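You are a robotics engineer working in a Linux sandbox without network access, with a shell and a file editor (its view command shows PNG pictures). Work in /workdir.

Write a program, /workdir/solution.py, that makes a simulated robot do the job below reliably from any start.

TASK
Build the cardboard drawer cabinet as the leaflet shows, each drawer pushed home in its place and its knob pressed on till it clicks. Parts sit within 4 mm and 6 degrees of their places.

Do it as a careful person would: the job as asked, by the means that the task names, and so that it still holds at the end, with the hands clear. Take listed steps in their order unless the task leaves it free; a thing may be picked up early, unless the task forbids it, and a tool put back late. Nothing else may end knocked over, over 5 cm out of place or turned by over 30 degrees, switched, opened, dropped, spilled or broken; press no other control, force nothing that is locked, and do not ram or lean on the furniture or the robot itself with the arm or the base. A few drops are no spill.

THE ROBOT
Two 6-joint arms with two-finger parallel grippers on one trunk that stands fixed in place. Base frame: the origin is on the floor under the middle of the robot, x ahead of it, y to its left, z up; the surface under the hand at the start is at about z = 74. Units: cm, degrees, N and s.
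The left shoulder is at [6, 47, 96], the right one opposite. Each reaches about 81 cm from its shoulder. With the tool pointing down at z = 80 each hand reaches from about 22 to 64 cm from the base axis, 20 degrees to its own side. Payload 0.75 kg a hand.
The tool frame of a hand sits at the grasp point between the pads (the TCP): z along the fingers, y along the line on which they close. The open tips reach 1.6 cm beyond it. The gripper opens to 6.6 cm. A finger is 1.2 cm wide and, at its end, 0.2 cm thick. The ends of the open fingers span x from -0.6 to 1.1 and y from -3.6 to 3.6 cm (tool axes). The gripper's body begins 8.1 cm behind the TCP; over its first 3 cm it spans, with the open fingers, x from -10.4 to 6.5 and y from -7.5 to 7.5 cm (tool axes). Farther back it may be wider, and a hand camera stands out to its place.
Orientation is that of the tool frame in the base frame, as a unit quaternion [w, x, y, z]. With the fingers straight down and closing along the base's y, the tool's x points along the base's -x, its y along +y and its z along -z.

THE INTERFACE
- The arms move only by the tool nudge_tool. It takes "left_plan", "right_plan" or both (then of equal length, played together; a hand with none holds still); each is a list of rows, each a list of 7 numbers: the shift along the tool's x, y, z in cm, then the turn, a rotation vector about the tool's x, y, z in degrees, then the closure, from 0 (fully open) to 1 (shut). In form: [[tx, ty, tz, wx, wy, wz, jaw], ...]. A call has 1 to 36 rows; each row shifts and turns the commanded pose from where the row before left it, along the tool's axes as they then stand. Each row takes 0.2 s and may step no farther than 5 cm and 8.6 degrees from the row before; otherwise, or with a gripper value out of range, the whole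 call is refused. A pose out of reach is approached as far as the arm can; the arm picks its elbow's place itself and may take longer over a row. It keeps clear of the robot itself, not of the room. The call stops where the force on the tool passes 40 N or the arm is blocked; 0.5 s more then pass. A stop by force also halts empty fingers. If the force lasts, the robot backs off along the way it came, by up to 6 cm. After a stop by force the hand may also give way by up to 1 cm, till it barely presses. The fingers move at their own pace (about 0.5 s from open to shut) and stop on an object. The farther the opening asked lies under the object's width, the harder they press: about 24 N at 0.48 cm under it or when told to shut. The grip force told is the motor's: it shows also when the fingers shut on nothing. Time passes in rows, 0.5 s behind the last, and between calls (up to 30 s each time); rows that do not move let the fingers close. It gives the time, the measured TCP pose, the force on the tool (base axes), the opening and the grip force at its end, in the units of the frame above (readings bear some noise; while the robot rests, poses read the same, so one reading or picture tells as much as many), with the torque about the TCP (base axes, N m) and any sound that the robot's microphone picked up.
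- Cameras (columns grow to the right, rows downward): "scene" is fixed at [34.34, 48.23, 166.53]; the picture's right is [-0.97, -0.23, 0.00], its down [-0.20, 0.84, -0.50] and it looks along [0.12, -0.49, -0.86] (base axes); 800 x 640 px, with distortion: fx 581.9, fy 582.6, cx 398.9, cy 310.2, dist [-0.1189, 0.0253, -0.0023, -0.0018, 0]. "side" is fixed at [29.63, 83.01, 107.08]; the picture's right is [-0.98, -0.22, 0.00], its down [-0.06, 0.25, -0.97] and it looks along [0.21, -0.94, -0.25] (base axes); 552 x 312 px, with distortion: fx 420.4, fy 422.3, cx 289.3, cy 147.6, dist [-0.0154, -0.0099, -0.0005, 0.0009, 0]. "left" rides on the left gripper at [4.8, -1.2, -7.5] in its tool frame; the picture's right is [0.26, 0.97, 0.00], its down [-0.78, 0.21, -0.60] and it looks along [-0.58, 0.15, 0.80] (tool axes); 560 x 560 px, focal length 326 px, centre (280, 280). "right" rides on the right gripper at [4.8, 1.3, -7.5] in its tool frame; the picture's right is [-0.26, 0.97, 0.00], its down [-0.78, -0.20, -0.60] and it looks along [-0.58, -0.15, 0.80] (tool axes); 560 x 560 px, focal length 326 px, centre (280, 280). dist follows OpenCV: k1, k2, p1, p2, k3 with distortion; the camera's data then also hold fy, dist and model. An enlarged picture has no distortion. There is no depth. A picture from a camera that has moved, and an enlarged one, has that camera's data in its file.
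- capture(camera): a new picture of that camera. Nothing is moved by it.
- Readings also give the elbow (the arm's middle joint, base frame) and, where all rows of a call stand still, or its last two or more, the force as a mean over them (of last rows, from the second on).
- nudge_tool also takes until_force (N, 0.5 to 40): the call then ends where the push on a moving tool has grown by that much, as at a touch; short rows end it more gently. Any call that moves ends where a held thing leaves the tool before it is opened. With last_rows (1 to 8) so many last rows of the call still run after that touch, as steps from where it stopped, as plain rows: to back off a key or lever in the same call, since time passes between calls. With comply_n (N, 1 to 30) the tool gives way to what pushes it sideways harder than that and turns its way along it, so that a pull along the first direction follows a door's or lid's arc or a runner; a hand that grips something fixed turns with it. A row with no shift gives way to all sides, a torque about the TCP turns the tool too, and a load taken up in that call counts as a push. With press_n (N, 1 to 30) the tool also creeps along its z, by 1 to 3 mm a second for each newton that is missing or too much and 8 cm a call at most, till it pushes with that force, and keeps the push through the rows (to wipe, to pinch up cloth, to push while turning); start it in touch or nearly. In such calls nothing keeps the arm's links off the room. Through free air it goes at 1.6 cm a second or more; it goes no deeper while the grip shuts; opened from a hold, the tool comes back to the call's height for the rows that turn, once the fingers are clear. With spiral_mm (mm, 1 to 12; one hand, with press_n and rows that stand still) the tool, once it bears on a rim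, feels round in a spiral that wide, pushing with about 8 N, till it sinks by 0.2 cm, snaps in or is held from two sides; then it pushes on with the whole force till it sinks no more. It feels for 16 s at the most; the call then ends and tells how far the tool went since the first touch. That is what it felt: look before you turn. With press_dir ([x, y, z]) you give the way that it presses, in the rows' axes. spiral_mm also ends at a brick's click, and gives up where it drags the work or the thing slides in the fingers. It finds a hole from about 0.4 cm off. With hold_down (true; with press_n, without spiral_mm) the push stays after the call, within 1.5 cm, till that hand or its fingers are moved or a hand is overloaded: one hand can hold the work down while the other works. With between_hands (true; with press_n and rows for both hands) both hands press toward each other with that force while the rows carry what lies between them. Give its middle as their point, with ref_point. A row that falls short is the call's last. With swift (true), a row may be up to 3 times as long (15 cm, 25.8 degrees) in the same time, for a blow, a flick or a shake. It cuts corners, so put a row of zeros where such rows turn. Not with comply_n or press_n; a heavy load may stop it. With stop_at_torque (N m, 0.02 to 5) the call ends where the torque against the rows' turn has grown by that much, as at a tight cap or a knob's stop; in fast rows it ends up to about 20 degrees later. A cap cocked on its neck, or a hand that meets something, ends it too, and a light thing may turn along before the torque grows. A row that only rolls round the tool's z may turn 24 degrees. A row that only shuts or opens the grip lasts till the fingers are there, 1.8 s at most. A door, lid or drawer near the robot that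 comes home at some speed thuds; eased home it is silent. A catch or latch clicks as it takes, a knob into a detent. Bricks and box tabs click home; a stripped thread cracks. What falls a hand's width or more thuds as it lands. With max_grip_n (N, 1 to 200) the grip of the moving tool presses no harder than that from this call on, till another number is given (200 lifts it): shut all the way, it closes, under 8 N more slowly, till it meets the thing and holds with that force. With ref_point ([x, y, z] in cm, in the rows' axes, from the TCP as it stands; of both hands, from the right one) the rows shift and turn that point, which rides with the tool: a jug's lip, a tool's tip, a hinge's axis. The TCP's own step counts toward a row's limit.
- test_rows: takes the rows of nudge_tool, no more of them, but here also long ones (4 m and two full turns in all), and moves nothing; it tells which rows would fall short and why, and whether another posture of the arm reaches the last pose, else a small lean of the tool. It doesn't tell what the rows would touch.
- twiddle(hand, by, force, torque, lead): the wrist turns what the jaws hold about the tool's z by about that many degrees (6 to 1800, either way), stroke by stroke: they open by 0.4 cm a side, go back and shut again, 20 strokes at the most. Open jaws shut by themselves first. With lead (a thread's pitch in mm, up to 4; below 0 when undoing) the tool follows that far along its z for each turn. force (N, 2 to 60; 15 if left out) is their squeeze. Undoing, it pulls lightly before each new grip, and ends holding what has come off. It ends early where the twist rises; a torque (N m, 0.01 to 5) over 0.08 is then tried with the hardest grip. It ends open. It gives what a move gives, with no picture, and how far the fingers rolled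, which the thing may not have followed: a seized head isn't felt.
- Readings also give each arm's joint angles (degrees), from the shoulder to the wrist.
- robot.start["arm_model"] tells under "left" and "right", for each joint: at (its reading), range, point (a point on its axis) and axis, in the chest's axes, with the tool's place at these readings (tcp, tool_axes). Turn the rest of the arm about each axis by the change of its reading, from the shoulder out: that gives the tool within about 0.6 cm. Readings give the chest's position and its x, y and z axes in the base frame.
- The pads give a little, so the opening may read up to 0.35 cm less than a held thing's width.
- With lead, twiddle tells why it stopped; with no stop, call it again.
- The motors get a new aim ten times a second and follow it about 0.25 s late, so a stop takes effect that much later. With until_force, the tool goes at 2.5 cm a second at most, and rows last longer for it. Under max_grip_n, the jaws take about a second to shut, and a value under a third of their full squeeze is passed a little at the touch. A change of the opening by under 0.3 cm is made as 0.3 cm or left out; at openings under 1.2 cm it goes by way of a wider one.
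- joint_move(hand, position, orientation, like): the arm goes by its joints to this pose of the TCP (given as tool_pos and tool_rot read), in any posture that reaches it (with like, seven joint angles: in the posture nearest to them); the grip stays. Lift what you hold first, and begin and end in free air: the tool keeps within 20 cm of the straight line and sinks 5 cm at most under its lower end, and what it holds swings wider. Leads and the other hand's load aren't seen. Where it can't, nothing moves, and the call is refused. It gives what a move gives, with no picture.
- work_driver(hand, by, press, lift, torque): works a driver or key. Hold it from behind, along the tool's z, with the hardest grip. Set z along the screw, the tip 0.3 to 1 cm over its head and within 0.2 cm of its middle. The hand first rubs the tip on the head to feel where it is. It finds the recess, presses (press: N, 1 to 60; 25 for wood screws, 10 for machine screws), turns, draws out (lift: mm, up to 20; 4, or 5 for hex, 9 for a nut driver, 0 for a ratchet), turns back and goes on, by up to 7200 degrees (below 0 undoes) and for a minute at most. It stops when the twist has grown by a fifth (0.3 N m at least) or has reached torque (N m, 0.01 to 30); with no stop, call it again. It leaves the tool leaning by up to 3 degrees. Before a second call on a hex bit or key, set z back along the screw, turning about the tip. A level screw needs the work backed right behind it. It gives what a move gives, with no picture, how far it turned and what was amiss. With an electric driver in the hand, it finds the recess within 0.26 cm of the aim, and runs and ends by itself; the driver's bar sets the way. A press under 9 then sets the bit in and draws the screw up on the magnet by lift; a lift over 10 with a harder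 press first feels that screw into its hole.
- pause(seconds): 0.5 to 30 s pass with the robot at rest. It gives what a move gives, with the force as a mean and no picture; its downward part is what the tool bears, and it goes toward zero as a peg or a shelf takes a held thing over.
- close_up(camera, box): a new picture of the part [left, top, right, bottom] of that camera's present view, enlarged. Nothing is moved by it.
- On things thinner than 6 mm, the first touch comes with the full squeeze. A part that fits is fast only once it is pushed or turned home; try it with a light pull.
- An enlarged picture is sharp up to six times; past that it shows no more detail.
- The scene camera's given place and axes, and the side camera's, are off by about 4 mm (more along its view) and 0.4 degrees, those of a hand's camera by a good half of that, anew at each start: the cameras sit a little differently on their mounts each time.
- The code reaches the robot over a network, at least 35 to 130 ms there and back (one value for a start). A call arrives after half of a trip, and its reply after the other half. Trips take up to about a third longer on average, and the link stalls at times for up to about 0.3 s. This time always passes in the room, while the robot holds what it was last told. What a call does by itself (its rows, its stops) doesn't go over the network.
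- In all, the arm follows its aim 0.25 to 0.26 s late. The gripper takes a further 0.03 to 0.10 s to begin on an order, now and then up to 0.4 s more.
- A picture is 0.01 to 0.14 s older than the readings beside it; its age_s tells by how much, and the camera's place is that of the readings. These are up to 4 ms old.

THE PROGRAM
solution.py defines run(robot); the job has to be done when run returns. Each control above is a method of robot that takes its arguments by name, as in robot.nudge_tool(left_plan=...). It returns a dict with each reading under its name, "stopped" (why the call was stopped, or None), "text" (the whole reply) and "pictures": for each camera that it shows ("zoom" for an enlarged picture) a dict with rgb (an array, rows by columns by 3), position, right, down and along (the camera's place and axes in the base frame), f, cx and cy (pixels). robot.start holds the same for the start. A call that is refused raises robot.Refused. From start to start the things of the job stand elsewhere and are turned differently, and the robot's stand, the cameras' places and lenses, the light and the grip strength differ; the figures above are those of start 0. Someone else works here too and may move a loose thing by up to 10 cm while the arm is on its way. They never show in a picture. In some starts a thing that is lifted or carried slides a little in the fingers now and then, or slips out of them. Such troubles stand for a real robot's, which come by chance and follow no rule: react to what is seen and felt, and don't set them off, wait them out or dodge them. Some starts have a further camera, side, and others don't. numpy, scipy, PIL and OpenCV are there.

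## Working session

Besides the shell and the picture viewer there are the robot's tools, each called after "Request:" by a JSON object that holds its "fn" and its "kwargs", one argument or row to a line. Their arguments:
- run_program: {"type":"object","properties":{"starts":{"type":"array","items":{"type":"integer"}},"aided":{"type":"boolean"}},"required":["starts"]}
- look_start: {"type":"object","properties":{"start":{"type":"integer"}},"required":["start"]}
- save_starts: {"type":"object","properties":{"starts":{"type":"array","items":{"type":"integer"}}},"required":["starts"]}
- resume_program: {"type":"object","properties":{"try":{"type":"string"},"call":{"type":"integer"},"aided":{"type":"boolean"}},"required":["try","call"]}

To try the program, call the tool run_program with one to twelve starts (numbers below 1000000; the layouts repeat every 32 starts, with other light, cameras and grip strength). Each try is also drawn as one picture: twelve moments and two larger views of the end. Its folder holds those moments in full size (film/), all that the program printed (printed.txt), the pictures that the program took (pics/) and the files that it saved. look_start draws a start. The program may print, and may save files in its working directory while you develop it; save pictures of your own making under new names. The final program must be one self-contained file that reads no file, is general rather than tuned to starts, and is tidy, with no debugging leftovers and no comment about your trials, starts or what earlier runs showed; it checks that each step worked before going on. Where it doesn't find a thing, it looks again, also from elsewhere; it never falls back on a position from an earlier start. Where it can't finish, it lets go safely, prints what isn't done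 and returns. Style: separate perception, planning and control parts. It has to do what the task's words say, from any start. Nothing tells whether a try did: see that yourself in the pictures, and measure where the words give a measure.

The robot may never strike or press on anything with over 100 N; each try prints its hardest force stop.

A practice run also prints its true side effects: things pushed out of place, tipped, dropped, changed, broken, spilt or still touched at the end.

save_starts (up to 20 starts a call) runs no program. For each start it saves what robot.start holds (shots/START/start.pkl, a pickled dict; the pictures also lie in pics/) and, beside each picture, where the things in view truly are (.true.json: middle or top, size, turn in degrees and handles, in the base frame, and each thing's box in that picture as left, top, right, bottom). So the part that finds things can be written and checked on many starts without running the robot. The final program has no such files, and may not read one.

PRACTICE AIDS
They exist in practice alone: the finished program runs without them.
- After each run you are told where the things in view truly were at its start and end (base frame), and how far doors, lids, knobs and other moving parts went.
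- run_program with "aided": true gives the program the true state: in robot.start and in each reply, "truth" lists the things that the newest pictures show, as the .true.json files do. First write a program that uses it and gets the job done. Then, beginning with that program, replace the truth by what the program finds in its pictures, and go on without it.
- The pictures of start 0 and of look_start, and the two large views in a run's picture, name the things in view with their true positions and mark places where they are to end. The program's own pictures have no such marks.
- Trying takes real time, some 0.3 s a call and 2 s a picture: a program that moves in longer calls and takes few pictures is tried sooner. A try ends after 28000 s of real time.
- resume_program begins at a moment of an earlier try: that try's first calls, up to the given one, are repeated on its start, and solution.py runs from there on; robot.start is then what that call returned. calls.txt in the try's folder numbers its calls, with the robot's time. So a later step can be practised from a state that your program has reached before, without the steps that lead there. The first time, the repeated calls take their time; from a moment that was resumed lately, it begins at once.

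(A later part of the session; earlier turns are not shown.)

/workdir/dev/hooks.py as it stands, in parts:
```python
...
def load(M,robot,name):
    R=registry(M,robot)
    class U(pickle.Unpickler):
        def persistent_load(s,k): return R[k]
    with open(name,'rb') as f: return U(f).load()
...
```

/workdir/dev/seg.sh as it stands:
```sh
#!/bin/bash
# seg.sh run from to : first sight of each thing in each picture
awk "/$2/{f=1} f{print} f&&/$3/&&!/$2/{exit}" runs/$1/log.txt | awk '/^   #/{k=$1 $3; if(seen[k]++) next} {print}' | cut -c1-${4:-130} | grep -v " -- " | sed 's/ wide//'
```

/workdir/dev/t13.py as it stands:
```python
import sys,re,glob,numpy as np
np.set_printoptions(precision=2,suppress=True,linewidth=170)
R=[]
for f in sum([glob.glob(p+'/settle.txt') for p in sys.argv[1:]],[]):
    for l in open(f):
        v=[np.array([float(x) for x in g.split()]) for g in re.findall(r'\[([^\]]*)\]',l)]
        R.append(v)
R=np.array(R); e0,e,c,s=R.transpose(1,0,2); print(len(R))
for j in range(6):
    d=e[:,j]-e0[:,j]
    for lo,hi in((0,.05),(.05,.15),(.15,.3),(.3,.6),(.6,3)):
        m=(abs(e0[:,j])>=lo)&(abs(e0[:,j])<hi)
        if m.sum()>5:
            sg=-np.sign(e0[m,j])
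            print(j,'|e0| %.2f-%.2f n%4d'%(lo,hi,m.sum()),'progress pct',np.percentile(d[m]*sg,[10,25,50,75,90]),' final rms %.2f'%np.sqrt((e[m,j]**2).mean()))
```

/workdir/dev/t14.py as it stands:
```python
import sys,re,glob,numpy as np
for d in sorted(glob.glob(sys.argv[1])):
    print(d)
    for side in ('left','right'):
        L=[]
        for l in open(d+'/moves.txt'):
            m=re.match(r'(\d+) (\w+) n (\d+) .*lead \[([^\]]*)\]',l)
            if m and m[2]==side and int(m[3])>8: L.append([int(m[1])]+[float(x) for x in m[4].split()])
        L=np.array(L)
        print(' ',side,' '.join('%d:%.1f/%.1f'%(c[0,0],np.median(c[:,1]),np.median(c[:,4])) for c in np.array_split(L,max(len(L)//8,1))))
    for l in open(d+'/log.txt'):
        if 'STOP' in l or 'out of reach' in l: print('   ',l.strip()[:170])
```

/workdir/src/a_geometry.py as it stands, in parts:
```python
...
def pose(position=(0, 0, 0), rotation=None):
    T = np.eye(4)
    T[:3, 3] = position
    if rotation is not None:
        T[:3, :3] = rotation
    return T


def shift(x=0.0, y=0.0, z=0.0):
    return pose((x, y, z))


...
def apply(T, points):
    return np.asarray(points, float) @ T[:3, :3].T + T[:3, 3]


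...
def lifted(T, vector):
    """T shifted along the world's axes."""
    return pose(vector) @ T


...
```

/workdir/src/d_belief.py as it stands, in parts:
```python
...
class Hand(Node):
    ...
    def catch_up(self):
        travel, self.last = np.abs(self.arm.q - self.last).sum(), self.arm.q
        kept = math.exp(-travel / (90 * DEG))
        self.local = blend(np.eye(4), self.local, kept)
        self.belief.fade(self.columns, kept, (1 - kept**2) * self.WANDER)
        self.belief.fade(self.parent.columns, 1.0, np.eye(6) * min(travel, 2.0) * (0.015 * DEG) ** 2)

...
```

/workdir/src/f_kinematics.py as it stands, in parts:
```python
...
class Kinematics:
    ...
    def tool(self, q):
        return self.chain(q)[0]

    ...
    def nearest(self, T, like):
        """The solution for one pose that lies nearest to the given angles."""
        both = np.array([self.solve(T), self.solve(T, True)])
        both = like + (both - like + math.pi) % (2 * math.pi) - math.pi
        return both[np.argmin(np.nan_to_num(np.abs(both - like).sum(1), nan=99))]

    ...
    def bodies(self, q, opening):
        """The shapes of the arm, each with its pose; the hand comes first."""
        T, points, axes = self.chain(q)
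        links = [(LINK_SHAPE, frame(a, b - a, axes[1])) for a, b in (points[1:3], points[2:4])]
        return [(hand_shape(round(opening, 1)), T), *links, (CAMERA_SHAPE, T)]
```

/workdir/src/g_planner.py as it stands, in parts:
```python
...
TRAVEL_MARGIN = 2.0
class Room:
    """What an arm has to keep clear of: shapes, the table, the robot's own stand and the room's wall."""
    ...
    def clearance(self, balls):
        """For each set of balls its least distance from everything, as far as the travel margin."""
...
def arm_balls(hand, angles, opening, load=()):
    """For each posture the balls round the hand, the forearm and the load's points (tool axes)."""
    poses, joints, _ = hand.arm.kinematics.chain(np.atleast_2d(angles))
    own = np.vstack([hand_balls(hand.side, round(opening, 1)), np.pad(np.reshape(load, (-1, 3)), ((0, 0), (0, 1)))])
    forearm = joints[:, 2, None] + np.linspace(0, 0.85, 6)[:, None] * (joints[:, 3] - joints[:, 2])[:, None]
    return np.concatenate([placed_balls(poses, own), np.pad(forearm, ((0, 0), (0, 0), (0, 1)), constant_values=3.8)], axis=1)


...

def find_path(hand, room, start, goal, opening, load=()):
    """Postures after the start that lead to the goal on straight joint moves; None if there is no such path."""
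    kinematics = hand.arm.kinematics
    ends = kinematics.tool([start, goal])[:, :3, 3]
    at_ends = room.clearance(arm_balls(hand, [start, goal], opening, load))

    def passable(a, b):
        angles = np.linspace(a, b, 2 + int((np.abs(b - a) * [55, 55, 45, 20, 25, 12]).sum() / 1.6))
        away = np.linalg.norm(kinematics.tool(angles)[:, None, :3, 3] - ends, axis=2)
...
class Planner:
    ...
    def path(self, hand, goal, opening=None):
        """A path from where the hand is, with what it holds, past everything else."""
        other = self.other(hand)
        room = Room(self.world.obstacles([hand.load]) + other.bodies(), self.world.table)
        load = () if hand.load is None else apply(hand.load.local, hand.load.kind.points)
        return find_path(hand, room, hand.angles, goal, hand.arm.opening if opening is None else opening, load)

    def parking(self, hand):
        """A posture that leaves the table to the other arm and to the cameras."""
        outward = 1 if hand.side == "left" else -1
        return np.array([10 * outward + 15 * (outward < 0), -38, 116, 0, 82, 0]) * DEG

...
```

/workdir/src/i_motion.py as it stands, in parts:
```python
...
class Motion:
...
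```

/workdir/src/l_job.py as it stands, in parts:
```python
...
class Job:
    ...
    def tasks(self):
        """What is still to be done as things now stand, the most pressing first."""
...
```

View /workdir/runs/024_start0/film.png

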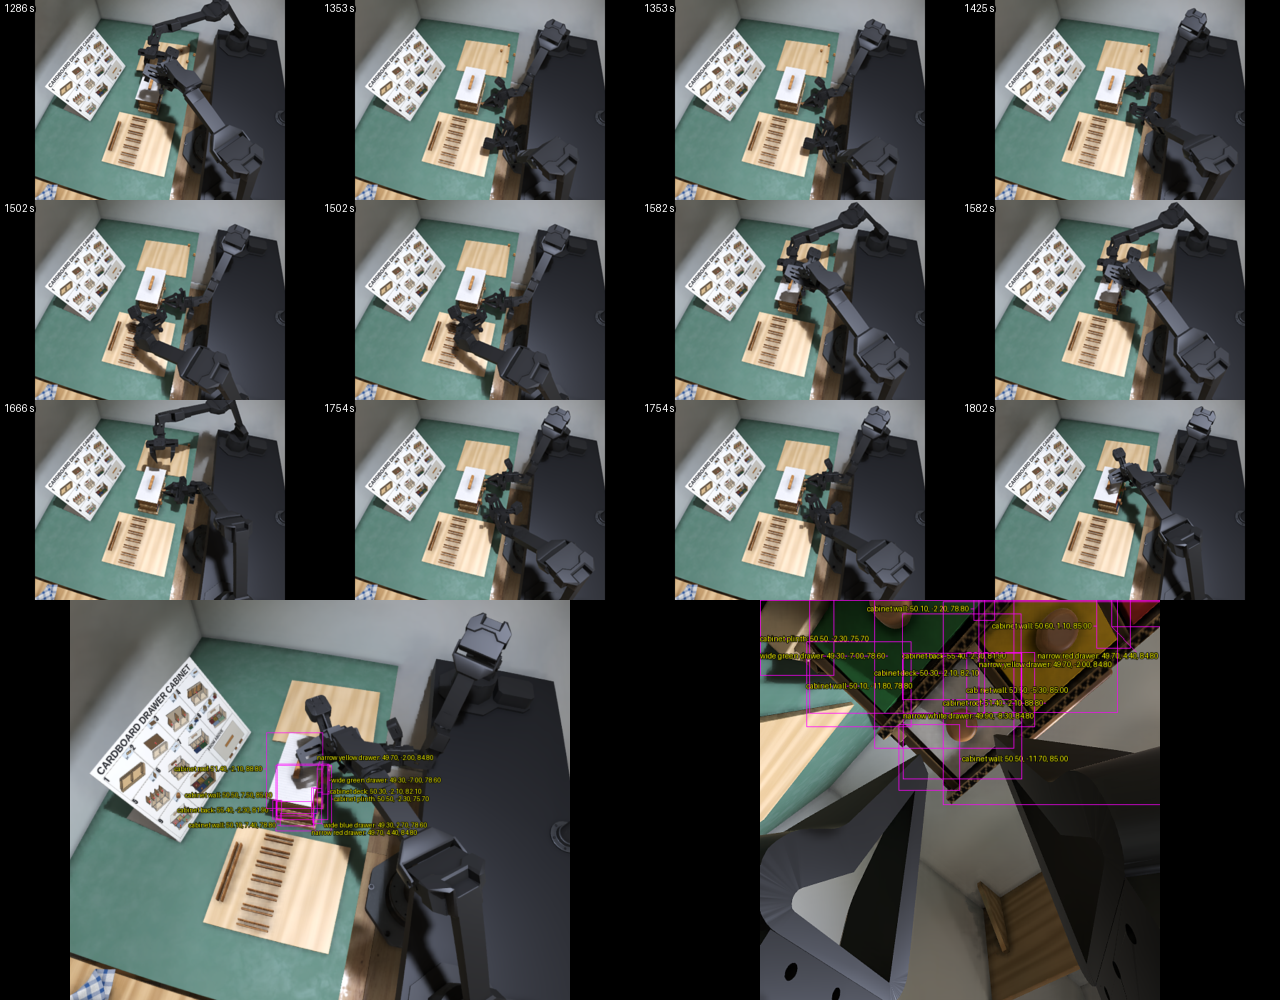

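```bash
cd /workdir; grep -v '^   #' runs/024_start0/log.txt | grep -v "settle\|surprise" | cut -c1-330 | sed 's/  */ /g' | tail -n +120 | cut -c1-420
```

```text
 TRUTH plinth [50.5, -2.3, 75.7] -90.0 wall[ 9.5 -0.5 11. ] y-1 t180; wall[ 3.1 -0.4 11. ] y-1 t0; wall[-3.3 -0.3 11. ] y-1 t0; wall[-9.7 -0.3 11. ] y-1 t0; wall[ 9.6 -0.6 4.8] y0 t180; wall[-0.1 -0.6 4.8] y0 t0; wall[-9.7 -0.4 4.8] y0 t0; back[0.1 4.5 7.9] y0 t1; deck[-0.1 -0.6 8.1] y0 t0; roof[ 0. 0.1 14.8] y-1 t0; blue
 BELIEF green[-0.1 -0.06 0.1 ] white[-0.02 -0.06 0.02] deck[-0.1 0.17 -0. ] back[0.07 0.14 0. ] roof[-0.02 0.24 -0.05] yellow[-0.13 0.06 -0.02] red[-0.07 -0.07 0.04] blue[-0.04 -0.04 0.11]
== straighten roof t=1696 call=1351 real=793
 straighten roof t=1696 call=1351 real=793
 post_watcher roof t=1701 call=1352 real=797
 watcher ['left', 'right'] [ 41. 14. 110.]
 close_on right roof t=1711 call=1362 real=810
 shut 1.31 of 1.34 off [ 0.1 0. -0.06]
 advance from [ 0.01 0.37 -0.07 0. ] call=1365
 advanced to [-0.04 0.01 0.18 0. ] turn [ 0.3 0.6 -0.2] short 0.30 asked [ 0. -0.05 0.05]
 inspect roof roof t=1719 call=1371 real=828
 built at [-0.02 0.06 13.74]
 TRUTH plinth [50.5, -2.3, 75.7] -90.0 wall[-9.7 -0.4 11. ] y0 t0; wall[ 9.6 -0.6 4.8] y0 t180; wall[-0.1 -0.6 4.8] y0 t0; wall[-9.7 -0.5 4.8] y0 t0; back[0.1 4.5 7.9] y0 t0; deck[-0.1 -0.7 8.1] y0 t0; roof[-0.1 -0.1 14.8] y0 t0; blue[-5. -1.2 4.6] y0 t90; green[ 4.7 -1.2 4.6] y0 t90; red[-6.6 -1.2 10.8] y0 t90; yellow[-
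 BELIEF green[-0.1 -0.06 0.1 ] white[-0.02 -0.06 0.02] deck[-0.04 0.11 0.01] back[0.07 0.08 0. ] roof[-0.02 0.05 -0.06] yellow[-0.13 0.06 -0.02] red[-0.07 -0.07 0.04] blue[-0.04 -0.04 0.11]
== white knob t=1719 call=1375 real=833
 route pick r w1.72 tilt15 c0.1 | fit r w1.72 tilt77 c0.9F 0.5s
 pick knob t=1719 call=1375 real=834
 close_on right knob t=1729 call=1380 real=845
 shut 1.63 of 1.72 off [-0.09 0. -0.12]
 route fit r w1.72 tilt77 c1.2F 0.5s
 fit knob white knob t=1732 call=1383 real=850
 post_watcher knob t=1738 call=1384 real=857
 watcher ['left', 'right'] [39. 15. 92.]
 advance from [-0.03 -1.02 0.02 0. ] call=1399
 advanced to [-0.17 -0.68 0.06 0. ] turn [1.7 1.1 0. ] short 0.70 asked [-0. -0.2 -0. ]
 advance from [-0. -1.06 -0.02 0. ] call=1415
 advanced to [-0.18 -0.68 -0.13 0. ] turn [-0.4 -2.9 0.2] short 0.71 asked [-0. -0.2 -0. ]
 advance from [ 0.05 -1.12 0.04 0. ] call=1426
 advanced to [ 0.03 -0.16 0.02 0. ] turn [-0.1 5.2 -0.5] short 0.24 asked [-0. -0.2 -0. ]
 bear left lead [0. 0.8 0.6 0. 0.3 0. ] moved [ 0.01 -0.04 -0.04] turned [ 0.1 -0.1 -0. ] F [3.3, -3.2, 12.6]
 bear left lead [0. 2. 1.6 0. 0.8 0. ] moved [-0.03 0. -0.11] turned [ 0. 0.1 -0. ] F [2.9, -4.6, 20.0]
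 bear right lead [-0.9 -0. -0.1 0. -0.1 -0. ] moved [ 0.01 0.01 -0.01] turned [-0.1 0.1 -0.1] F [-3.1, 1.0, -4.9]
 t=1794 right heard: snap
 bear right lead [-1.6 -0.1 -0.2 0.1 -0.1 -0. ] moved [ 0.14 -0.02 0.09] turned [ 0.3 -0.1 0.3] F [-5.0, -0.3, -4.1]
 bear right lead [0. 0. 0. 0. 0. 0.] moved [-0.03 0.02 -0. ] turned [-0. 0. 0.] F [-2.0, -0.1, -0.9]
 bear left lead [0. 0. 0. 0. 0. 0.] moved [-0.04 0.11 0.29] turned [-0.1 0.2 -0. ] F [-5.3, 6.4, -1.1]
 inspect knob white knob t=1801 call=1443 real=1023
 built at [0. 0. 0.]
 TRUTH plinth [50.5, -2.3, 75.7] -90.0 wall[ 9.4 0. 11. ] y0 t180; wall[ 3. 0. 11.] y0 t0; wall[-3.4 0.1 11. ] y0 t0; wall[-9.8 0. 11. ] y0 t0; wall[ 9.5 -0.4 4.8] y0 t179; wall[-0.1 -0.4 4.8] y0 t1; wall[-9.7 -0.4 4.8] y0 t1; back[0. 4.9 7.9] y0 t5; deck[-0.2 -0.2 8.1] y0 t0; roof[-0.2 0.9 14.8] y0 t0; blue[-5. -1
 BELIEF green[-0.1 -0.06 0.1 ] white[-0.13 0.04 0.05] deck[-0.02 0.52 -0.01] back[0.07 0.08 0. ] roof[0.02 0.95 0.01] yellow[-0.13 0.07 -0.02] red[-0.07 -0.07 0.04] blue[-0.04 -0.04 0.11]
END t=1801 calls=1446 real=1027
```

```bash
cd /workdir; python dev/t14.py 'runs/024_start*'; python dev/t13.py 'runs/024_start*' | tail -8; cat src/j_scout.py; cat src/g2_site.py
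```

```text
runs/024_start0
  left 1061:0.0/0.2
  right 1050:-0.1/-0.1
4 |e0| 0.05-0.15 n  25 progress pct [-0.16 -0.04 -0.01  0.08  0.27]  final rms 0.17
4 |e0| 0.15-0.30 n  29 progress pct [0.01 0.08 0.17 0.34 0.41]  final rms 0.19
4 |e0| 0.30-0.60 n  21 progress pct [0.11 0.23 0.38 0.46 0.62]  final rms 0.21
5 |e0| 0.00-0.05 n   6 progress pct [-0.28 -0.11  0.08  0.1   0.14]  final rms 0.20
5 |e0| 0.05-0.15 n  16 progress pct [-0.2  -0.11 -0.01  0.09  0.34]  final rms 0.28
5 |e0| 0.15-0.30 n  14 progress pct [-0.17 -0.05  0.1   0.16  0.4 ]  final rms 0.26
5 |e0| 0.30-0.60 n  17 progress pct [-0.4  -0.27 -0.04  0.18  0.25]  final rms 0.54
5 |e0| 0.60-3.00 n  39 progress pct [-0.17 -0.07  0.04  0.24  0.74]  final rms 0.93
from i_motion import *  # dev

# =============================================================================
# Control, part 3: taking the cameras round to find the parts
# =============================================================================


def shifting_leeway(thing):
    """How far a resting part may have been nudged."""
    return resting_doubt(thing.kind, thing.pose, 1.0, 7, *((0.02, 0.1) if thing.kind is PLINTH else (0.3, 3)))


class Scout:
    def __init__(self, world, eyes, planner, motion):
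        self.world, self.eyes, self.planner, self.motion = world, eyes, planner, motion

    def survey(self):
        """Finds the parts, and learns on them how the arms and cameras truly stand."""
        world, eyes = self.world, self.eyes
        self.clear_view()
        tiles = eyes.overview(["scene"], WORK_AREA)
        world.table.take(tiles)
        racked = [] if world.loose(WALL) or world.loose(BACK) else [RACK]
        eyes.look_for(racked + [kind for kind in world.missing() if kind not in (WALL, BACK, KNOB)], tiles, WORK_AREA)
        if world.plinth is None:
            self.hunt(PLINTH)
        self.review(eyes.shots(eyes.fixed, [world.plinth]), [world.plinth])
        views = []
        for hand in world.hands.values():
            views += self.calibrate(hand)
            waiting = [thing for thing in world.loose() if thing is not world.plinth and self.nearer_hand(thing.middle) is hand]
            while waiting:
                spot = np.mean([thing.middle for thing in waiting if np.linalg.norm(thing.middle - waiting[0].middle) < 17], axis=0)
                waiting = [thing for thing in waiting[1:] if np.linalg.norm(thing.middle - spot) > 12]
                views += self.visit(spot)
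            self.motion.park(hand)
        for view in tiles:
            view.pose = world.cameras[view.camera].pose
        world.table = Table()
        world.table.take(tiles + views)
        eyes.look_for(world.missing(), tiles + views, WORK_AREA)
        world.lost = [kind for kind in world.missing() if kind is not KNOB]

    def clear_view(self):
        for hand in self.world.hands.values():
            self.motion.park(hand)

    def nearer_hand(self, point):
        return self.world.hands["left" if point[1] > 0 else "right"]

    def calibrate(self, hand):
        """Looks at the plinth from three sides."""
        plinth, views = self.world.plinth, []
        toward = heading(hand.arm.kinematics.shoulder - plinth.middle)
        for distance, azimuths, elevations in ((26, (-20, 0, 20), (50, 60)), (19, (50, 70), (45, 60)), (22, (-50, -70), (45, 60))):
            angles = self.planner.viewpoint(hand, plinth.middle, distance, [toward + a for a in azimuths], elevations)
            if angles is not None:
                self.motion.go(hand, angles)
                views.append(self.eyes.shoot(hand.side))
                self.review(views[-1:], [plinth])
        return views

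    def visit(self, spot):
        """The view (if there is one) of a spot from an empty hand; what is known to lie there is checked."""
        first = self.nearer_hand(spot)
        for hand in (first, self.planner.other(first)):
            angles = self.planner.viewpoint(hand, spot, 27, elevations=(50, 65, 80)) if hand.load is None else None
            if angles is not None:
                self.motion.go(hand, angles, FULL_OPENING)
                views = [self.eyes.shoot(hand.side)]
                self.review(views, self.around(spot, 18))
                return views
        return []

    def around(self, point, radius):
        """The loose parts near a point, the nearest first."""
        gaps = {thing: np.linalg.norm(thing.middle - point) - 0.5 * thing.shape.radius for thing in self.world.loose()}
        return sorted((thing for thing in gaps if gaps[thing] < radius), key=gaps.get)

    def review(self, views, things):
        """Measures resting parts and counts how often in a row each was not there."""
        for thing in things:
            found = self.eyes.measure(views, thing, shifting_leeway(thing))
            thing.misses = 0 if found else thing.misses + (found is not None)

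    def make_sure(self):
        """Takes another look at parts that were not where they were believed to be, and searches for those that are gone."""
        world = self.world
        if world.plinth.misses and world.plinth.loose:
            self.find_cabinet()
        for thing in world.loose():
            if thing.misses and thing is not world.plinth:
                self.visit(thing.middle)
                if thing.misses > 1:
                    world.forget(thing)
        while world.lost:
            if (kind := world.lost.pop()) in world.missing():
                self.hunt(kind)

    def find_cabinet(self):
        plinth = self.world.plinth
        self.clear_view()
        area = np.clip(plinth.middle[:2] + [[-24], [24]], *WORK_AREA)
        self.eyes.find_cabinet(self.eyes.overview(["scene"], area), area)
        self.review(self.eyes.shots(self.eyes.fixed, [plinth]), [plinth])
        self.visit(plinth.middle)
        if plinth.misses:
            raise Setback("the cabinet is nowhere to be seen")

    def hunt(self, kind):
        """Searches for a missing part: first near where it was last seen, from afar and then with the hands' cameras."""
        world, eyes = self.world, self.eyes
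        wanted, near = world.missing().count(kind), world.last_seen.get(kind)

        def found(views, area):
            eyes.look_for([kind] * (wanted if kind is KNOB else 1), views, area)
            return world.missing().count(kind) < wanted

        self.clear_view()
        for area in [WORK_AREA] if near is None else [np.clip(near[:2] + [[-16], [16]], *WORK_AREA), WORK_AREA]:
            tiles = eyes.overview(["scene"], area)
            self.review(tiles, world.loose())
            if found(tiles, area):
                return
        spots = [np.array([x, y, TRAY_TOP + 1]) for x in (30, 45, 60) for y in range(-52, 50, 16)]
        for spot in sorted(spots, key=lambda spot: np.linalg.norm(spot - (spots[9] if near is None else near))):
            views = self.visit(spot)
            if views and found(views + tiles, np.clip(spot[:2] + [[-14], [14]], *WORK_AREA)):
                return
        raise Setback(f"the {kind.name} is nowhere to be seen")
from g_planner import *  # dev

# =============================================================================
# Planning, part 3: where on the table to build
# =============================================================================


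def rehearse(world, site, limit):
    """The strain of fitting the parts with the plinth at the site, as long as it stays under the limit."""
    total = 0.0
    waiting = [thing for thing in world.things if thing is not world.plinth]
    for n in sorted(range(len(LEAFLET)), key=lambda n: LEAFLET[n].kind not in DRAWERS.values()):
        place, later = LEAFLET[n], [other.kind for other in LEAFLET[n + 1 :]]
        obstacles = [(PLINTH.shape, site)] + [(other.kind.shape, site @ other.host_pose @ other.pose) for other in LEAFLET[:n]]
        obstacles += [(thing.kind.shape, thing.pose) for thing in waiting if thing.kind in later]
        costs = []
        for hand in sorted(world.hands.values(), key=lambda hand: (hand.side == "left") != (place.kind in (WALL, BACK, ROOF))):
            stroke = next(fittings(hand, place, site @ place.host_pose, obstacles, world.table), None)
            costs.append(math.inf if stroke is None else stroke.cost + 3.0 * len(costs))
            if min(costs) < 4:
                break
        total += min(costs)
        if total > limit:
            return math.inf
    return total


def sites(world):
    """Poses of the plinth on bare table with the cabinet's front about toward the robot, the most central first."""
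    table = world.table
    table.bare |= ndimage.binary_dilation(table.footprint(PLINTH.shape, world.plinth.pose), iterations=2) & ndimage.binary_closing(table.bare, iterations=16)
    room = table.room_at(world.obstacles([world.plinth]))
    ranked = []
    for x, y, yaw in itertools.product(np.arange(44, 59, 2.0), np.arange(-18, 9, 1.0), range(230, 311, 10)):
        T = flat_pose(x, y, TABLE_TOP, yaw)
        margin = room[table.index(apply(T, PLINTH.points))].min()
        if margin > 0.6:
            ranked.append((((x - 51) / 4) ** 2 + ((y + 6) / 8) ** 2 + ((yaw - 272) / 20) ** 2 + max(2.5 - margin, 0), T))
    return [T for _, T in sorted(ranked, key=lambda entry: entry[0])]


def choose_site(world, planner):
    """Where the cabinet is the easiest to build, of the places that the plinth can get to; None if there is none."""
    plinth, distinct = world.plinth, []
    for T in sites(world):
        if len(distinct) < 40 and not any(distance < 2.5 and angle < 12 for distance, angle in (gap_between(T, other) for other in distinct)):
            distinct.append(T)
    best, lowest = plinth.pose, rehearse(world, plinth.pose, 90) - 8 if plinth.loose else math.inf
    for steps, tried, enough in ((1, 10, 0), (1, 40, 42), (2, 3, 42)):
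        for T in distinct[:tried] if lowest > enough else ():
            route = planner.route_to_rest(plinth, T, most=steps)
            if route is not None:
                carrying = sum(2 + 0.5 * step.cost for step in route[1:])
                cost = carrying + rehearse(world, T, min(lowest, 90) - carrying)
                best, lowest = (T, cost) if cost < lowest else (best, lowest)
    return best if lowest < math.inf else None
```

```bash
cd /workdir; for s in 0 3 5 12 14 21; do echo "--- $s"; grep -h "^== \|SETBACK" runs/020_start$s/log.txt | awk '/^==/{h=$0; next} {print substr(h,1,32), "|", substr($0,12,110)}' | grep -v "knob t=" ; done
```

```text
--- 0
== set out plinth t=76 call=33 r | the plinth has slipped out of the right hand t=150 call=66
== blue drawer t=660 call=535 re | the right hand shut to 0.0 cm on the blue drawer t=701 call=566
== blue drawer t=701 call=566 re | the left hand shut to 0.0 cm on the blue drawer t=718 call=577
== blue drawer t=718 call=577 re | the left hand shut to 0.0 cm on the blue drawer t=738 call=587
== green drawer t=833 call=661 r | the right hand shut to 0.0 cm on the green drawer t=883 call=692
== green drawer t=883 call=692 r | the right hand shut to 0.0 cm on the green drawer t=894 call=701
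== green drawer t=894 call=701 r | the right hand shut to 0.0 cm on the green drawer t=909 call=714
--- 3
== blue drawer t=707 call=528 re | the right hand shut to 0.0 cm on the blue drawer t=723 call=537
== blue drawer t=723 call=537 re | the right hand shut to 0.0 cm on the blue drawer t=736 call=548
== push blue drawer home t=823 c | the left arm finds no way t=831 call=618
== push green drawer home t=950  | the left arm finds no way t=956 call=715
== white drawer t=1181 call=886  | the white drawer lies otherwise than it seemed t=1189 call=888
== white drawer t=1189 call=888  | the white drawer has slipped out of the left hand t=1219 call=906
== white drawer t=1219 call=906  | the right hand shut to 4.1 cm on the white drawer t=1246 call=917
== white drawer t=1246 call=917  | the white drawer lies otherwise than it seemed t=1256 call=922
== white drawer t=1256 call=922  | the left hand shut to 0.0 cm on the white drawer t=1301 call=949
== push blue drawer home t=1744  | the cabinet is not where it was t=1757 call=1291
== push blue drawer home t=1757  | the blue drawer is not to be seen t=1787 call=1303
== push blue drawer home t=1787  | the blue drawer is not to be seen t=1792 call=1306
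== push blue drawer home t=1792  | the blue drawer is not to be seen t=1798 call=1310
--- 5
== set out plinth t=79 call=35 r | the plinth is not where it was t=142 call=63
== set out plinth t=142 call=63  | the plinth is not where it was t=162 call=75
== lower wall 1 t=287 call=166 r | the wall lies otherwise than it seemed t=291 call=168
== lower wall 1 t=291 call=168 r | a pose is out of the left arm's reach t=325 call=201
== upper wall 3 t=638 call=493 r | the wall lies otherwise than it seemed t=648 call=499
== blue drawer t=824 call=640 re | the right hand shut to 0.0 cm on the blue drawer t=839 call=650
== yellow drawer t=1157 call=909 | the right arm finds no way t=1213 call=941
== yellow drawer t=1213 call=941 | the right arm finds no way t=1213 call=941
== yellow drawer t=1213 call=941 | the right arm finds no way t=1213 call=941
--- 12
== straighten roof t=1148 call=8 | the roof does not sit in its place t=1177 call=861
== straighten roof t=1632 call=1 | the left arm finds no way t=1744 call=1241
== straighten roof t=1744 call=1 | the roof does not sit in its place t=1772 call=1265
--- 14
== roof t=572 call=459 real=1129 | the roof does not go in t=658 call=542
== roof t=658 call=542 real=1373 | the roof does not go in t=723 call=623
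== roof t=723 call=623 real=1558 | the roof does not go in t=776 call=692
== roof t=776 call=692 real=1730 | a pose is out of the right arm's reach t=783 call=697
== push blue drawer home t=926 c | the left arm finds no way t=933 call=816
--- 21
== set out plinth t=78 call=29 r | there is no room to build in t=125 call=38
== set out plinth t=125 call=38  | there is no room to build in t=125 call=38
== set out plinth t=125 call=38  | there is no room to build in t=125 call=38
== set out plinth t=125 call=38  | there is no room to build in t=125 call=38
== set out plinth t=125 call=38  | there is no room to build in t=125 call=38
== set out plinth t=125 call=38  | there is no room to build in t=125 call=38
```

```bash
cd /workdir; ls runs/020_start5/ck_yel* runs/020_start3/ck_push* runs/020_start14/ck_push*; cat dev/t10.py | head -20; dev/seg.sh 020_start5 "== yellow drawer t=1157" "== yellow drawer t=1213" 150 | grep -v "settle\|#" | head -30
```

```text
runs/020_start14/ck_push_blue_drawer_home_815.pkl
runs/020_start14/ck_push_blue_drawer_home_816.pkl
runs/020_start14/ck_push_green_drawer_home_884.pkl
runs/020_start14/ck_push_red_drawer_home_948.pkl
runs/020_start3/ck_push_blue_drawer_home_1285.pkl
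runs/020_start3/ck_push_blue_drawer_home_1291.pkl
runs/020_start3/ck_push_blue_drawer_home_1303.pkl
runs/020_start3/ck_push_blue_drawer_home_1306.pkl
runs/020_start3/ck_push_blue_drawer_home_617.pkl
runs/020_start3/ck_push_blue_drawer_home_618.pkl
runs/020_start3/ck_push_green_drawer_home_714.pkl
runs/020_start3/ck_push_green_drawer_home_715.pkl
runs/020_start3/ck_push_red_drawer_home_783.pkl
runs/020_start3/ck_push_white_drawer_home_1014.pkl
runs/020_start3/ck_push_yellow_drawer_home_861.pkl
runs/020_start5/ck_yellow_drawer_909.pkl
runs/020_start5/ck_yellow_drawer_941.pkl
import sys,pickle
sys.path.insert(0,'/workdir/dev'); sys.path.insert(0,'/workdir/src')
import l_job as M, hooks, numpy as np
class R:
    start=None
r=R()
job,c,n=hooks.load(M,r,sys.argv[1])
def send(self,poses,**k):
    for i,T in enumerate(poses):
        s=M.step_between(self.aim,T); self.aim=T
        print(self.side,i+1,np.linalg.norm(s[:3]).round(2),(np.linalg.norm(s[3:])/M.DEG).round(2),s[:3].round(2),(s[3:]/M.DEG).round(1))
    self.q=self.command-self.friction.lead(self.sense); self.read=self.kinematics.tool(self.q)
    return {'stopped':None}
M.Arm.send=send
job.scout.make_sure=lambda:None
t=job.tasks()[0]; print(t.name)
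try: t.action()
except AttributeError as e: print(e)
== yellow drawer t=1157 call=909 real=2419
  route pick r w0.48 tilt9 c0.2 | put down r w0.48 tilt0 c0.0,r w0.48 tilt15 c0.1[ 30. -16.  82.] | fit r w0.48 tilt75 c0.5 0.9s
 pick yellow drawer  t=1157 call=909 real=2420
  close_on right yellow drawer  t=1170 call=917 real=2442
    shut 0.35 of 0.48 off [-0.01  0.    0.01]
  route put down r w0.48 tilt0 c0.0,r w0.48 tilt15 c0.1[ 30. -16.  82.] | fit r w0.48 tilt75 c0.5 0.6s
 put_down yellow drawer  t=1173 call=920 real=2453
  route pick r w0.48 tilt15 c0.1 | fit r w0.48 tilt75 c0.5 0.7s
 pick yellow drawer  t=1187 call=931 real=2486
  close_on right yellow drawer  t=1194 call=937 real=2495
    shut 0.35 of 0.48 off [ 0.08  0.   -0.05]
  route fit r w0.48 tilt75 c0.5 0.5s
 fit yellow drawer yellow drawer  t=1198 call=940 real=2502
!! SETBACK the right arm finds no way t=1213 call=941
  TRUTH plinth [50.3, -8.2, 75.7] -112.0 wall[ 9.6 -0.5 11. ] y0 t0; wall[ 3.2 -0.5 11. ] y0 t0; wall[-3.2 -0.4 11. ] y0 t0; wall[-9.6 -0.6 11. ] y0 t
  BELIEF back[0.18 0.12 0.02] green[-0.02 -0.06  0.15] red[0.06 0.01 0.03] roof[-0.   -0.04 -0.03] deck[0.04 0.03 0.04] blue[ 0.04 -0.07  0.13]
== yellow drawer t=1213 call=941 real=2536
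```

```bash
cd /workdir; cat > dev/t16.py <<'E'
import sys,pickle,time
sys.path.insert(0,'/workdir/dev'); sys.path.insert(0,'/workdir/src')
import l_job as M, hooks, numpy as np
class R:
    start=None
job,c,n=hooks.load(M,R(),sys.argv[1])
class Stop(Exception): pass
def go(self,hand,angles,opening=None):
    other=self.planner.other(hand); W=self.world
    print(hand.side,'from',np.degrees(hand.angles).round(),hand.pose[:3,3],'to',np.degrees(angles).round(),hand.arm.kinematics.tool(angles)[:3,3],'other',np.degrees(other.angles).round(),other.pose[:3,3])
    op=max(hand.arm.opening,opening or 0); load=() if hand.load is None else M.apply(hand.load.local,hand.load.kind.points)
    for nm,ob in [(t.kind.name,[(t.shape,t.pose)]) for t in W.things if t is not hand.load]+[('other',other.bodies())]:
        c=M.Room(ob,None).clearance(M.arm_balls(hand,[hand.angles,angles],op,load))
        if c.min()<1.9: print('  ',nm,c)
    print('   fixed',M.Room([],W.table).clearance(M.arm_balls(hand,[hand.angles,angles],op,load)))
    t=time.time(); p=self.planner.path(hand,angles,op); print('path',None if p is None else np.degrees(p).round(),time.time()-t)
    print('park other',self.planner.path(other,self.planner.parking(other)) is not None)
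    raise Stop
M.Motion.go=go
job.scout.make_sure=lambda:None
t=job.tasks()[0]; print(t.name)
try: t.action()
except Stop: pass
E
export OMP_NUM_THREADS=1; for f in 020_start5/ck_yellow_drawer_941 020_start3/ck_push_blue_drawer_home_617 020_start3/ck_push_blue_drawer_home_618 020_start14/ck_push_blue_drawer_home_816; do python dev/t16.py runs/$f.pkl; done; awk '$1>=615 && $1<=621' runs/020_start3/moves.txt | cut -c1-170| sed 's/  */ /g'
```

```text
fit the yellow drawer
right from [ 53.   3. 117.  -2.  45.   4.] [ 29.81 -16.09  91.5 ] to [ 52.   5. 114.  -1.  46.   3.] [ 30.45 -15.55  91.76] other [ 11. -39. 116.  -2.  82.   1.] [ 27.9   50.78 111.4 ]
   fixed [2. 2.]
path [[ 52.   5. 114.  -1.  46.   3.]] 0.002964019775390625
park other True
push the blue drawer home
left from [-21.  44.  90. -63.  78.  79.] [40.55 15.13 83.11] to [-72.  42.  93.  69.  52.  59.] [35.14  3.5  80.37] other [ 75.  49.  73. -60.  60. 108.] [35.16  3.48 83.05]
   other [ 2.   -5.99]
   fixed [2.  1.9]
path None 3.9001829624176025
park other True
push the blue drawer home
right from [  4. -39. 115.   1.  83.  -1.] [ 28.12 -45.03 111.91] to [ 75.  52.  71. -60.  59. -70.] [35.14  3.5  80.37] other [-21.  44.  90. -63.  78.  79.] [40.55 15.13 83.11]
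   fixed [2.  1.9]
path [[ 75.  44.  71. -60.  59. -70.]
 [ 75.  52.  71. -60.  59. -70.]] 0.30605602264404297
park other True
push the blue drawer home
right from [  5. -40. 117.   0.  82.   1.] [ 27.87 -44.91 111.06] to [ 72.  52.  72. -61.  56. -72.] [37.37  2.81 80.41] other [-20.  48.  82. -69.  83.  18.] [43.44 13.95 85.4 ]
   fixed [2. 2.]
path [[ 72.  44.  72. -61.  56. -72.]
 [ 72.  52.  72. -61.  56. -72.]] 0.32888340950012207
park other True
618 right n 20 q [ 4.3 -39.3 115. 1.5 82.5 -2.4] dq [ -70.7 -87.6 42. 60.9 22.8 -108.8] lead [ 1. -0.4 0.9 -0.5 -0.4 1.1] at [ 28. -44.8 111.9] F [3.9, 
619 right n 30 q [ 75.8 52.6 72.9 -61. 57.5 -70.6] dq [ 71.5 92. -42.2 -62.5 -24.9 -68.2] lead [ 0.2 0.5 -1.3 0.4 0.1 -0.1] at [34. 3.5 79.1] F [-1.2, -7.1, 3.
620 left n 6 q [-17.7 37.6 102. -78.9 65.6 85.6] dq [ 2.8 -6.4 12.3 -15.4 -13.6 4.6] lead [ 0.6 -0.8 0. 0.5 -0.2 0.4] at [43.6 16.2 84.8] F [4.7, -1.7, -4.9]
```

```bash
cd /workdir; cat > dev/t17.py <<'E'
import sys,pickle,time
sys.path.insert(0,'/workdir/dev'); sys.path.insert(0,'/workdir/src')
import l_job as M, hooks, numpy as np
class R:
    start=None
job,c,n=hooks.load(M,R(),sys.argv[1])
job.shunned=[]
class Stop(Exception): pass
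def go(self,hand,angles,opening=None):
    other=self.planner.other(hand); W=self.world
    other.arm.q=self.planner.parking(other)-other.parent.offsets; other.arm.read=other.arm.kinematics.tool(other.arm.q); other.catch_up()
    print(hand.side,'from',np.degrees(hand.angles).round(),hand.pose[:3,3],'to',np.degrees(angles).round(),hand.arm.kinematics.tool(angles)[:3,3],'other',np.degrees(other.angles).round(),other.pose[:3,3])
    op=max(hand.arm.opening,opening or 0); load=() if hand.load is None else M.apply(hand.load.local,hand.load.kind.points)
    way=np.linspace(hand.angles,angles,12)
    for nm,ob in [(t.kind.name,[(t.shape,t.pose)]) for t in W.things if t is not hand.load]+[('other',other.bodies())]:
        c=M.Room(ob,None).clearance(M.arm_balls(hand,way,op,load))
        if c.min()<1.9: print('  ',nm,c.round(1))
    print('   fixed',M.Room([],W.table).clearance(M.arm_balls(hand,way,op,load)).round(1))
    t=time.time(); p=self.planner.path(hand,angles,op); print('path',None if p is None else np.degrees(p).round(),time.time()-t)
    raise Stop
M.Motion.go=go
job.scout.make_sure=lambda:None
t=job.tasks()[0]; print(t.name)
try: t.action()
except Stop: pass
E
export OMP_NUM_THREADS=1; for f in 020_start5/ck_yellow_drawer_941 020_start3/ck_push_blue_drawer_home_617 020_start14/ck_push_blue_drawer_home_815; do python dev/t17.py runs/$f.pkl; done
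```

```text
fit the yellow drawer
right from [ 53.   3. 117.  -2.  45.   4.] [ 29.81 -16.09  91.5 ] to [ 80.  55.  66. -71.  92. -56.] [33.28 -1.4  87.26] other [ 10. -38. 116.   0.  82.   0.] [ 28.09  50.9  110.84]
   plinth [2.  2.  2.  2.  2.  1.4 0.6 1.1 1.5 1.3 1.8 2. ]
   wall [2.  2.  2.  2.  2.  1.4 0.1 0.4 1.  2.  2.  2. ]
   wall [2.  2.  2.  2.  2.  2.  2.  1.8 0.5 0.2 1.4 2. ]
   wall [2.  2.  2.  2.  2.  1.4 0.6 1.1 1.5 2.  2.  2. ]
   wall [2.  2.  2.  2.  2.  2.  2.  2.  2.  1.3 1.8 2. ]
   green drawer [2.  2.  2.  2.  2.  1.6 0.7 0.6 0.8 1.  1.9 2. ]
   white drawer [2.  1.7 0.6 1.  1.2 1.9 2.  2.  2.  2.  2.  2. ]
   roof [2.  2.  2.  2.  2.  2.  2.  2.  1.5 0.6 0.5 2. ]
   deck [ 2.   2.   2.   2.   2.   0.8 -0.  -0.1  0.1  0.2  1.2  2. ]
   blue drawer [2.  2.  2.  2.  2.  2.  2.  2.  2.  1.8 2.  2. ]
   fixed [2.  2.  2.  2.  2.  2.  2.  2.  2.  2.  2.  1.5]
path None 9.954740524291992
push the blue drawer home
left from [-21.  44.  90. -63.  78.  79.] [40.55 15.13 83.11] to [-72.  42.  93.  69.  52.  59.] [35.14  3.5  80.37] other [  5. -38. 116.   0.  82.   0.] [ 28.33 -45.06 110.83]
   plinth [2.  2.  2.  2.  2.  2.  1.2 1.  2.  2.  2.  2. ]
   wall [2.  2.  0.6 0.6 2.  1.5 1.  0.8 2.  2.  2.  2. ]
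   wall [2.  2.  2.  2.  2.  2.  1.2 1.  2.  2.  2.  2. ]
   blue drawer [ 2.   2.   2.   2.   1.4  2.   1.2 -0.   0.3  0.8  1.2  2. ]
   roof [ 2.   2.  -0.2 -0.1  2.   0.6  1.4  1.9  1.8  2.   2.   2. ]
   deck [2.  2.  0.6 0.6 2.  1.5 0.4 0.2 2.  2.  2.  2. ]
   fixed [ 2.   2.  -0.1 -1.7 -2.7 -3.1 -2.9 -2.2 -0.9  0.7  2.   1.9]
path None 3.5020599365234375
push the blue drawer home
left from [-20.  48.  82. -69.  83.  18.] [43.44 13.95 85.4 ] to [-70.  44.  89.  68.  51.  63.] [37.37  2.81 80.41] other [  5. -38. 116.   0.  82.   0.] [ 28.36 -45.04 110.84]
   plinth [ 2.   2.   2.   0.2 -1.2  1.6  2.   1.1  1.8  2.   2.   2. ]
   deck [ 2.   2.   2.  -0.4 -1.8  1.   2.   0.4  1.2  2.   2.   2. ]
   wall [ 2.   2.   2.   0.1 -1.2  1.6  2.   1.1  1.8  2.   2.   2. ]
   wall [ 2.   2.   2.   0.2 -1.2  1.6  2.   1.1  1.8  2.   2.   2. ]
   roof [2.  2.  2.  0.5 0.6 1.3 1.2 1.7 1.  2.  2.  2. ]
   blue drawer [ 2.   2.   2.   0.5 -0.5 -1.1  2.   0.3  0.4  0.7  1.2  2. ]
   fixed [ 2.   2.   0.8 -1.2 -2.5 -3.1 -2.9 -2.1 -1.1  0.3  2.   2. ]
path None 3.501028537750244
```

```bash
cd /workdir; cp src/g_planner.py /tmp/g_planner_prm.py; cat > /tmp/e2.py <<'E'
import sys; sys.path.insert(0,'dev'); from ed import *
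f='g_planner.py'
cut(f,'def find_path(','# =====','''def grow_path(start, goal, passable, detours):
    """Postures that join the start to the goal: from both a tree grows toward the detours until they meet. None if they don't."""
    def distance(a, b):
        return np.linalg.norm((a - b) * [1, 1, 0.8, 0.4, 0.5, 0.3])

    trees = [[start]], [[goal]]
    for n, q in enumerate(detours):
        branch = min(trees[n % 2], key=lambda branch: distance(branch[-1], q))
        q = q + (branch[-1] - q) * max(1 - 25 * DEG / max(distance(branch[-1], q), DEG), 0)
        if passable(branch[-1], q):
            trees[n % 2].append(branch + [q])
            for other in sorted(trees[1 - n % 2], key=lambda other: distance(other[-1], q))[:2]:
                if passable(q, other[-1]):
                    return (branch + [q] + other[::-1])[:: -1 if n % 2 else 1]
    return None


def find_path(hand, room, start, goal, opening, load=()):
    """Postures after the start that lead to the goal on straight joint moves; None if there is no such path."""
    kinematics = hand.arm.kinematics
    ends = kinematics.tool([start, goal])
    at_ends = room.clearance(arm_balls(hand, [start, goal], opening, load))

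    def is_free(angles):
        away = np.linalg.norm(kinematics.tool(angles)[:, None, :3, 3] - ends[:, :3, 3], axis=2)
        needed = np.minimum(TRAVEL_MARGIN - 0.1, (at_ends - 0.12 + 0.15 * away).min(1))
        return np.all(room.clearance(arm_balls(hand, angles, opening, load)) >= needed)

    def passable(a, b):
        angles = np.linspace(a, b, 2 + int((np.abs(b - a) * [55, 55, 45, 20, 25, 12]).sum() / 1.6))
        return is_free(angles[::-7]) and is_free(angles)

    def detours():
        """Postures for the start's side and the goal's by turns: first plain ways out, then ever wilder ones."""
        rng = np.random.default_rng(0)
        for back, up in ((0, 4), (4, 2), (0, 9), (4, 8), (9, 3), (9, 9), (3, 16)):
            for T, q in zip(ends, (start, goal)):
                out = kinematics.nearest(lifted(T @ shift(z=-back), (0, 0, up)), q)
                yield out if np.all((out > JOINT_LOW) & (out < JOINT_HIGH)) else q - 1.5 * up * DEG * np.eye(6)[1]
        for scatter in np.linspace(0.3, 2.0, 500):
            q = start + rng.uniform(size=6).mean() ** 0 * rng.uniform() * (goal - start) + scatter * DEG * (rng.normal(size=6) * [20, 14, 18, 20, 24, 25] - [0, 18, 0, 0, 0, 0])
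            q = np.clip(q, JOINT_LOW + 3 * DEG, JOINT_HIGH - 3 * DEG)
            if kinematics.tool(q)[0, 3] < max(*ends[:, 0, 3], 54) + 3:
                yield q

    path = [start, goal] if passable(start, goal) else grow_path(start, goal, passable, detours())
    if path is None:
        return None
    shortened = [0]
    while shortened[-1] < len(path) - 1:
        last = shortened[-1]
        shortened.append(next(n for n in range(len(path) - 1, last, -1) if n == last + 1 or passable(path[last], path[n])))
    return [path[n] for n in shortened[1:]]


''')
sub(f,'rng.uniform(size=6).mean() ** 0 * ','')
E
python /tmp/e2.py; export OMP_NUM_THREADS=1; for f in 020_start5/ck_yellow_drawer_941 020_start3/ck_push_blue_drawer_home_617 020_start14/ck_push_blue_drawer_home_815; do python dev/t17.py runs/$f.pkl | sed -n '/^path/,$p'; done
```

```text
path [[ 75.  35.  81. -33.  64. -40.]
 [ 77.  45.  66. -73.  74. -44.]
 [ 80.  55.  66. -71.  92. -56.]] 0.4243783950805664
path [[-18.  27.  82. -59.  92.  58.]
 [-76.  28.  94.  59.  60.  72.]
 [-72.  31.  92.  61.  57.  72.]
 [-72.  42.  93.  69.  52.  59.]] 0.09559822082519531
path [[-20.  38.  82. -68.  87.   8.]
 [-78.  25.  90.  55.  66.  77.]
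 [-70.  39.  89.  64.  53.  68.]
 [-70.  44.  89.  68.  51.  63.]] 0.09953117370605469
```

```bash
cd /workdir; dev/seg.sh 020_start14 "== roof t=572" "== roof t=658" 400 | grep -v "settle\|#" | sed 's/  */ /g' | cut -c1-420 | head -50;  dev/seg.sh 020_start14 "== roof t=783" "== blue" 400 | grep -v "settle\|#" | sed 's/  */ /g' | cut -c1-420 | head -30
```

```text
== roof t=572 call=459 real=1129
 route pick l w1.34 tilt40 c0.7 | fit l w1.34 tilt39 c0.7 0.1s
 pick roof t=572 call=459 real=1129
 close_on left roof t=584 call=465 real=1142
 shut 1.30 of 1.34 off [-0.06 0. 0.08]
 tell_direction left t=587 call=468 real=1148
 route fit l w1.34 tilt39 c0.7 0.1s
 fit roof roof t=596 call=472 real=1167
 post_watcher roof t=601 call=473 real=1177
 watcher ['right', 'left'] [ 47. -20. 109.]
 advance from [-0.01 0.03 0.77 0. ] call=492
 advanced to [0.28 0.01 0.61 0. ] turn [ 0.7 -0.3 0. ] short 0.73 asked [0. 0.02 0.15]
 advance from [0.28 0.01 0.61 0. ] call=496
 advanced to [ 0.15 -0.14 0.61 0. ] turn [ 0.6 -0.3 -0.1] short 0.71 asked [-0.17 0.02 0.15]
 advance from [ 0.15 -0.14 0.61 0. ] call=500
 advanced to [-0.01 0.02 0.67 0. ] turn [-0.4 -0.3 0.1] short 0.77 asked [-0.26 0.12 0.15]
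 advance from [-0.1 -0.08 1.11 0. ] call=512
 advanced to [ 0.23 -0.02 0.62 0. ] turn [ 0.6 -0.3 -0.4] short 0.72 asked [ 0. -0.02 0.15]
 advance from [ 0.23 -0.02 0.62 0. ] call=516
 advanced to [ 0.23 -0. 0.6 0. ] turn [ 0.9 -0.3 -0.4] short 0.73 asked [-0.14 -0.02 0.15]
 advance from [ 0.23 -0. 0.6 0. ] call=520
 advanced to [0.19 0.03 0.55 0. ] turn [ 1.4 -0.3 -0.4] short 0.72 asked [-0.27 -0.03 0.15]
 advance from [0.03 0.02 1.03 0. ] call=529
 advanced to [0.19 0.06 0.64 0. ] turn [ 0.5 -0.1 -0.1] short 0.70 asked [0. 0.05 0.15]
 advance from [0.19 0.06 0.64 0. ] call=533
 advanced to [0.22 0.17 0.58 0. ] turn [ 0.8 -0.3 -0.2] short 0.70 asked [-0.11 0.05 0.15]
 advance from [0.22 0.17 0.58 0. ] call=537
 advanced to [-0. -0.04 0.6 0. ] turn [ 0.6 -0.3 -0.1] short 0.71 asked [-0.25 -0.02 0.15]
!! SETBACK the roof does not go in t=658 call=542
 TRUTH plinth [50.4, -1.7, 75.7] -90.0 wall[ 9.6 -0.3 11. ] y0 t180; wall[ 3.2 -0.3 11. ] y0 t0; wall[-3.2 -0.4 11. ] y0 t0; wall[-9.6 -0.4 11. ] y0 t0; wall[ 9.5 -0.3 4.8] y0 t180; wall[ 0. -0.5 4.8] y1 t0; wall[-9.6 -0.4 4.8] y1 t0; back[-0.1 4.5 7.9] y0 t0; deck[ 0. -0.8 8.1] y0 t0; roof[-0.2 -0.1 15.4] y0 t2
 BELIEF deck[ 0.06 0.1 -0.01] back[0.05 0.02 0. ]
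== roof t=658 call=542 real=1373
== roof t=783 call=697 real=1742
 route hand over l w1.34 tilt34 c0.1,r w0.60 tilt77 c0.1F[37. 5. 92.] | fit r w0.60 tilt89 c4.1 0.1s
 hand_over roof t=783 call=697 real=1742
 surprise 30
 close_on right roof t=807 call=712 real=1794
 shut 0.50 of 0.60 off [ 0.01 0. -0.05]
 route fit r w0.60 tilt89 c4.1 0.1s
 fit roof roof t=815 call=718 real=1814
 post_watcher roof t=831 call=720 real=1846
 watcher ['left', 'right'] [ 36. 9. 111.]
 advance from [-0.06 -0.12 1.27 0. ] call=741
 advanced to [ 0.3 -0.11 0.11 0. ] turn [-0.4 -0.3 0. ] short 0.23 asked [ 0. -0.1 0.15]
 advance from [ 0.3 -0.11 0.11 0. ] call=745
 advanced to [ 0.29 -0.06 0.03 0. ] turn [ 0.2 -0.2 -0.2] short 0.08 asked [ 0. -0.05 -0.12]
 inspect roof roof t=858 call=751 real=1927
 built at [ 0.27 -0.06 13.82]
 TRUTH plinth [50.4, -1.7, 75.7] -90.0 wall[ 9.7 -0.4 11. ] y0 t178; wall[ 3.3 -0.5 11. ] y0 t2; wall[-3.1 -0.5 11. ] y0 t2; wall[-9.5 -0.5 11. ] y0 t2; wall[ 9.5 -0.4 4.8] y0 t180; wall[ 0. -0.6 4.8] y1 t0; wall[-9.6 -0.4 4.8] y1 t0; back[-0.1 4.5 7.9] y0 t0; deck[ 0. -0.8 8.1] y0 t0; roof[ 0.2 -0.1 14.8] y0 t0
 BELIEF deck[ 0.06 -0.03 -0.04] back[ 0.09 -0.05 0.01] roof[ 0.26 -0.07 0.02]
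== blue drawer t=858 call=755 real=1932
```

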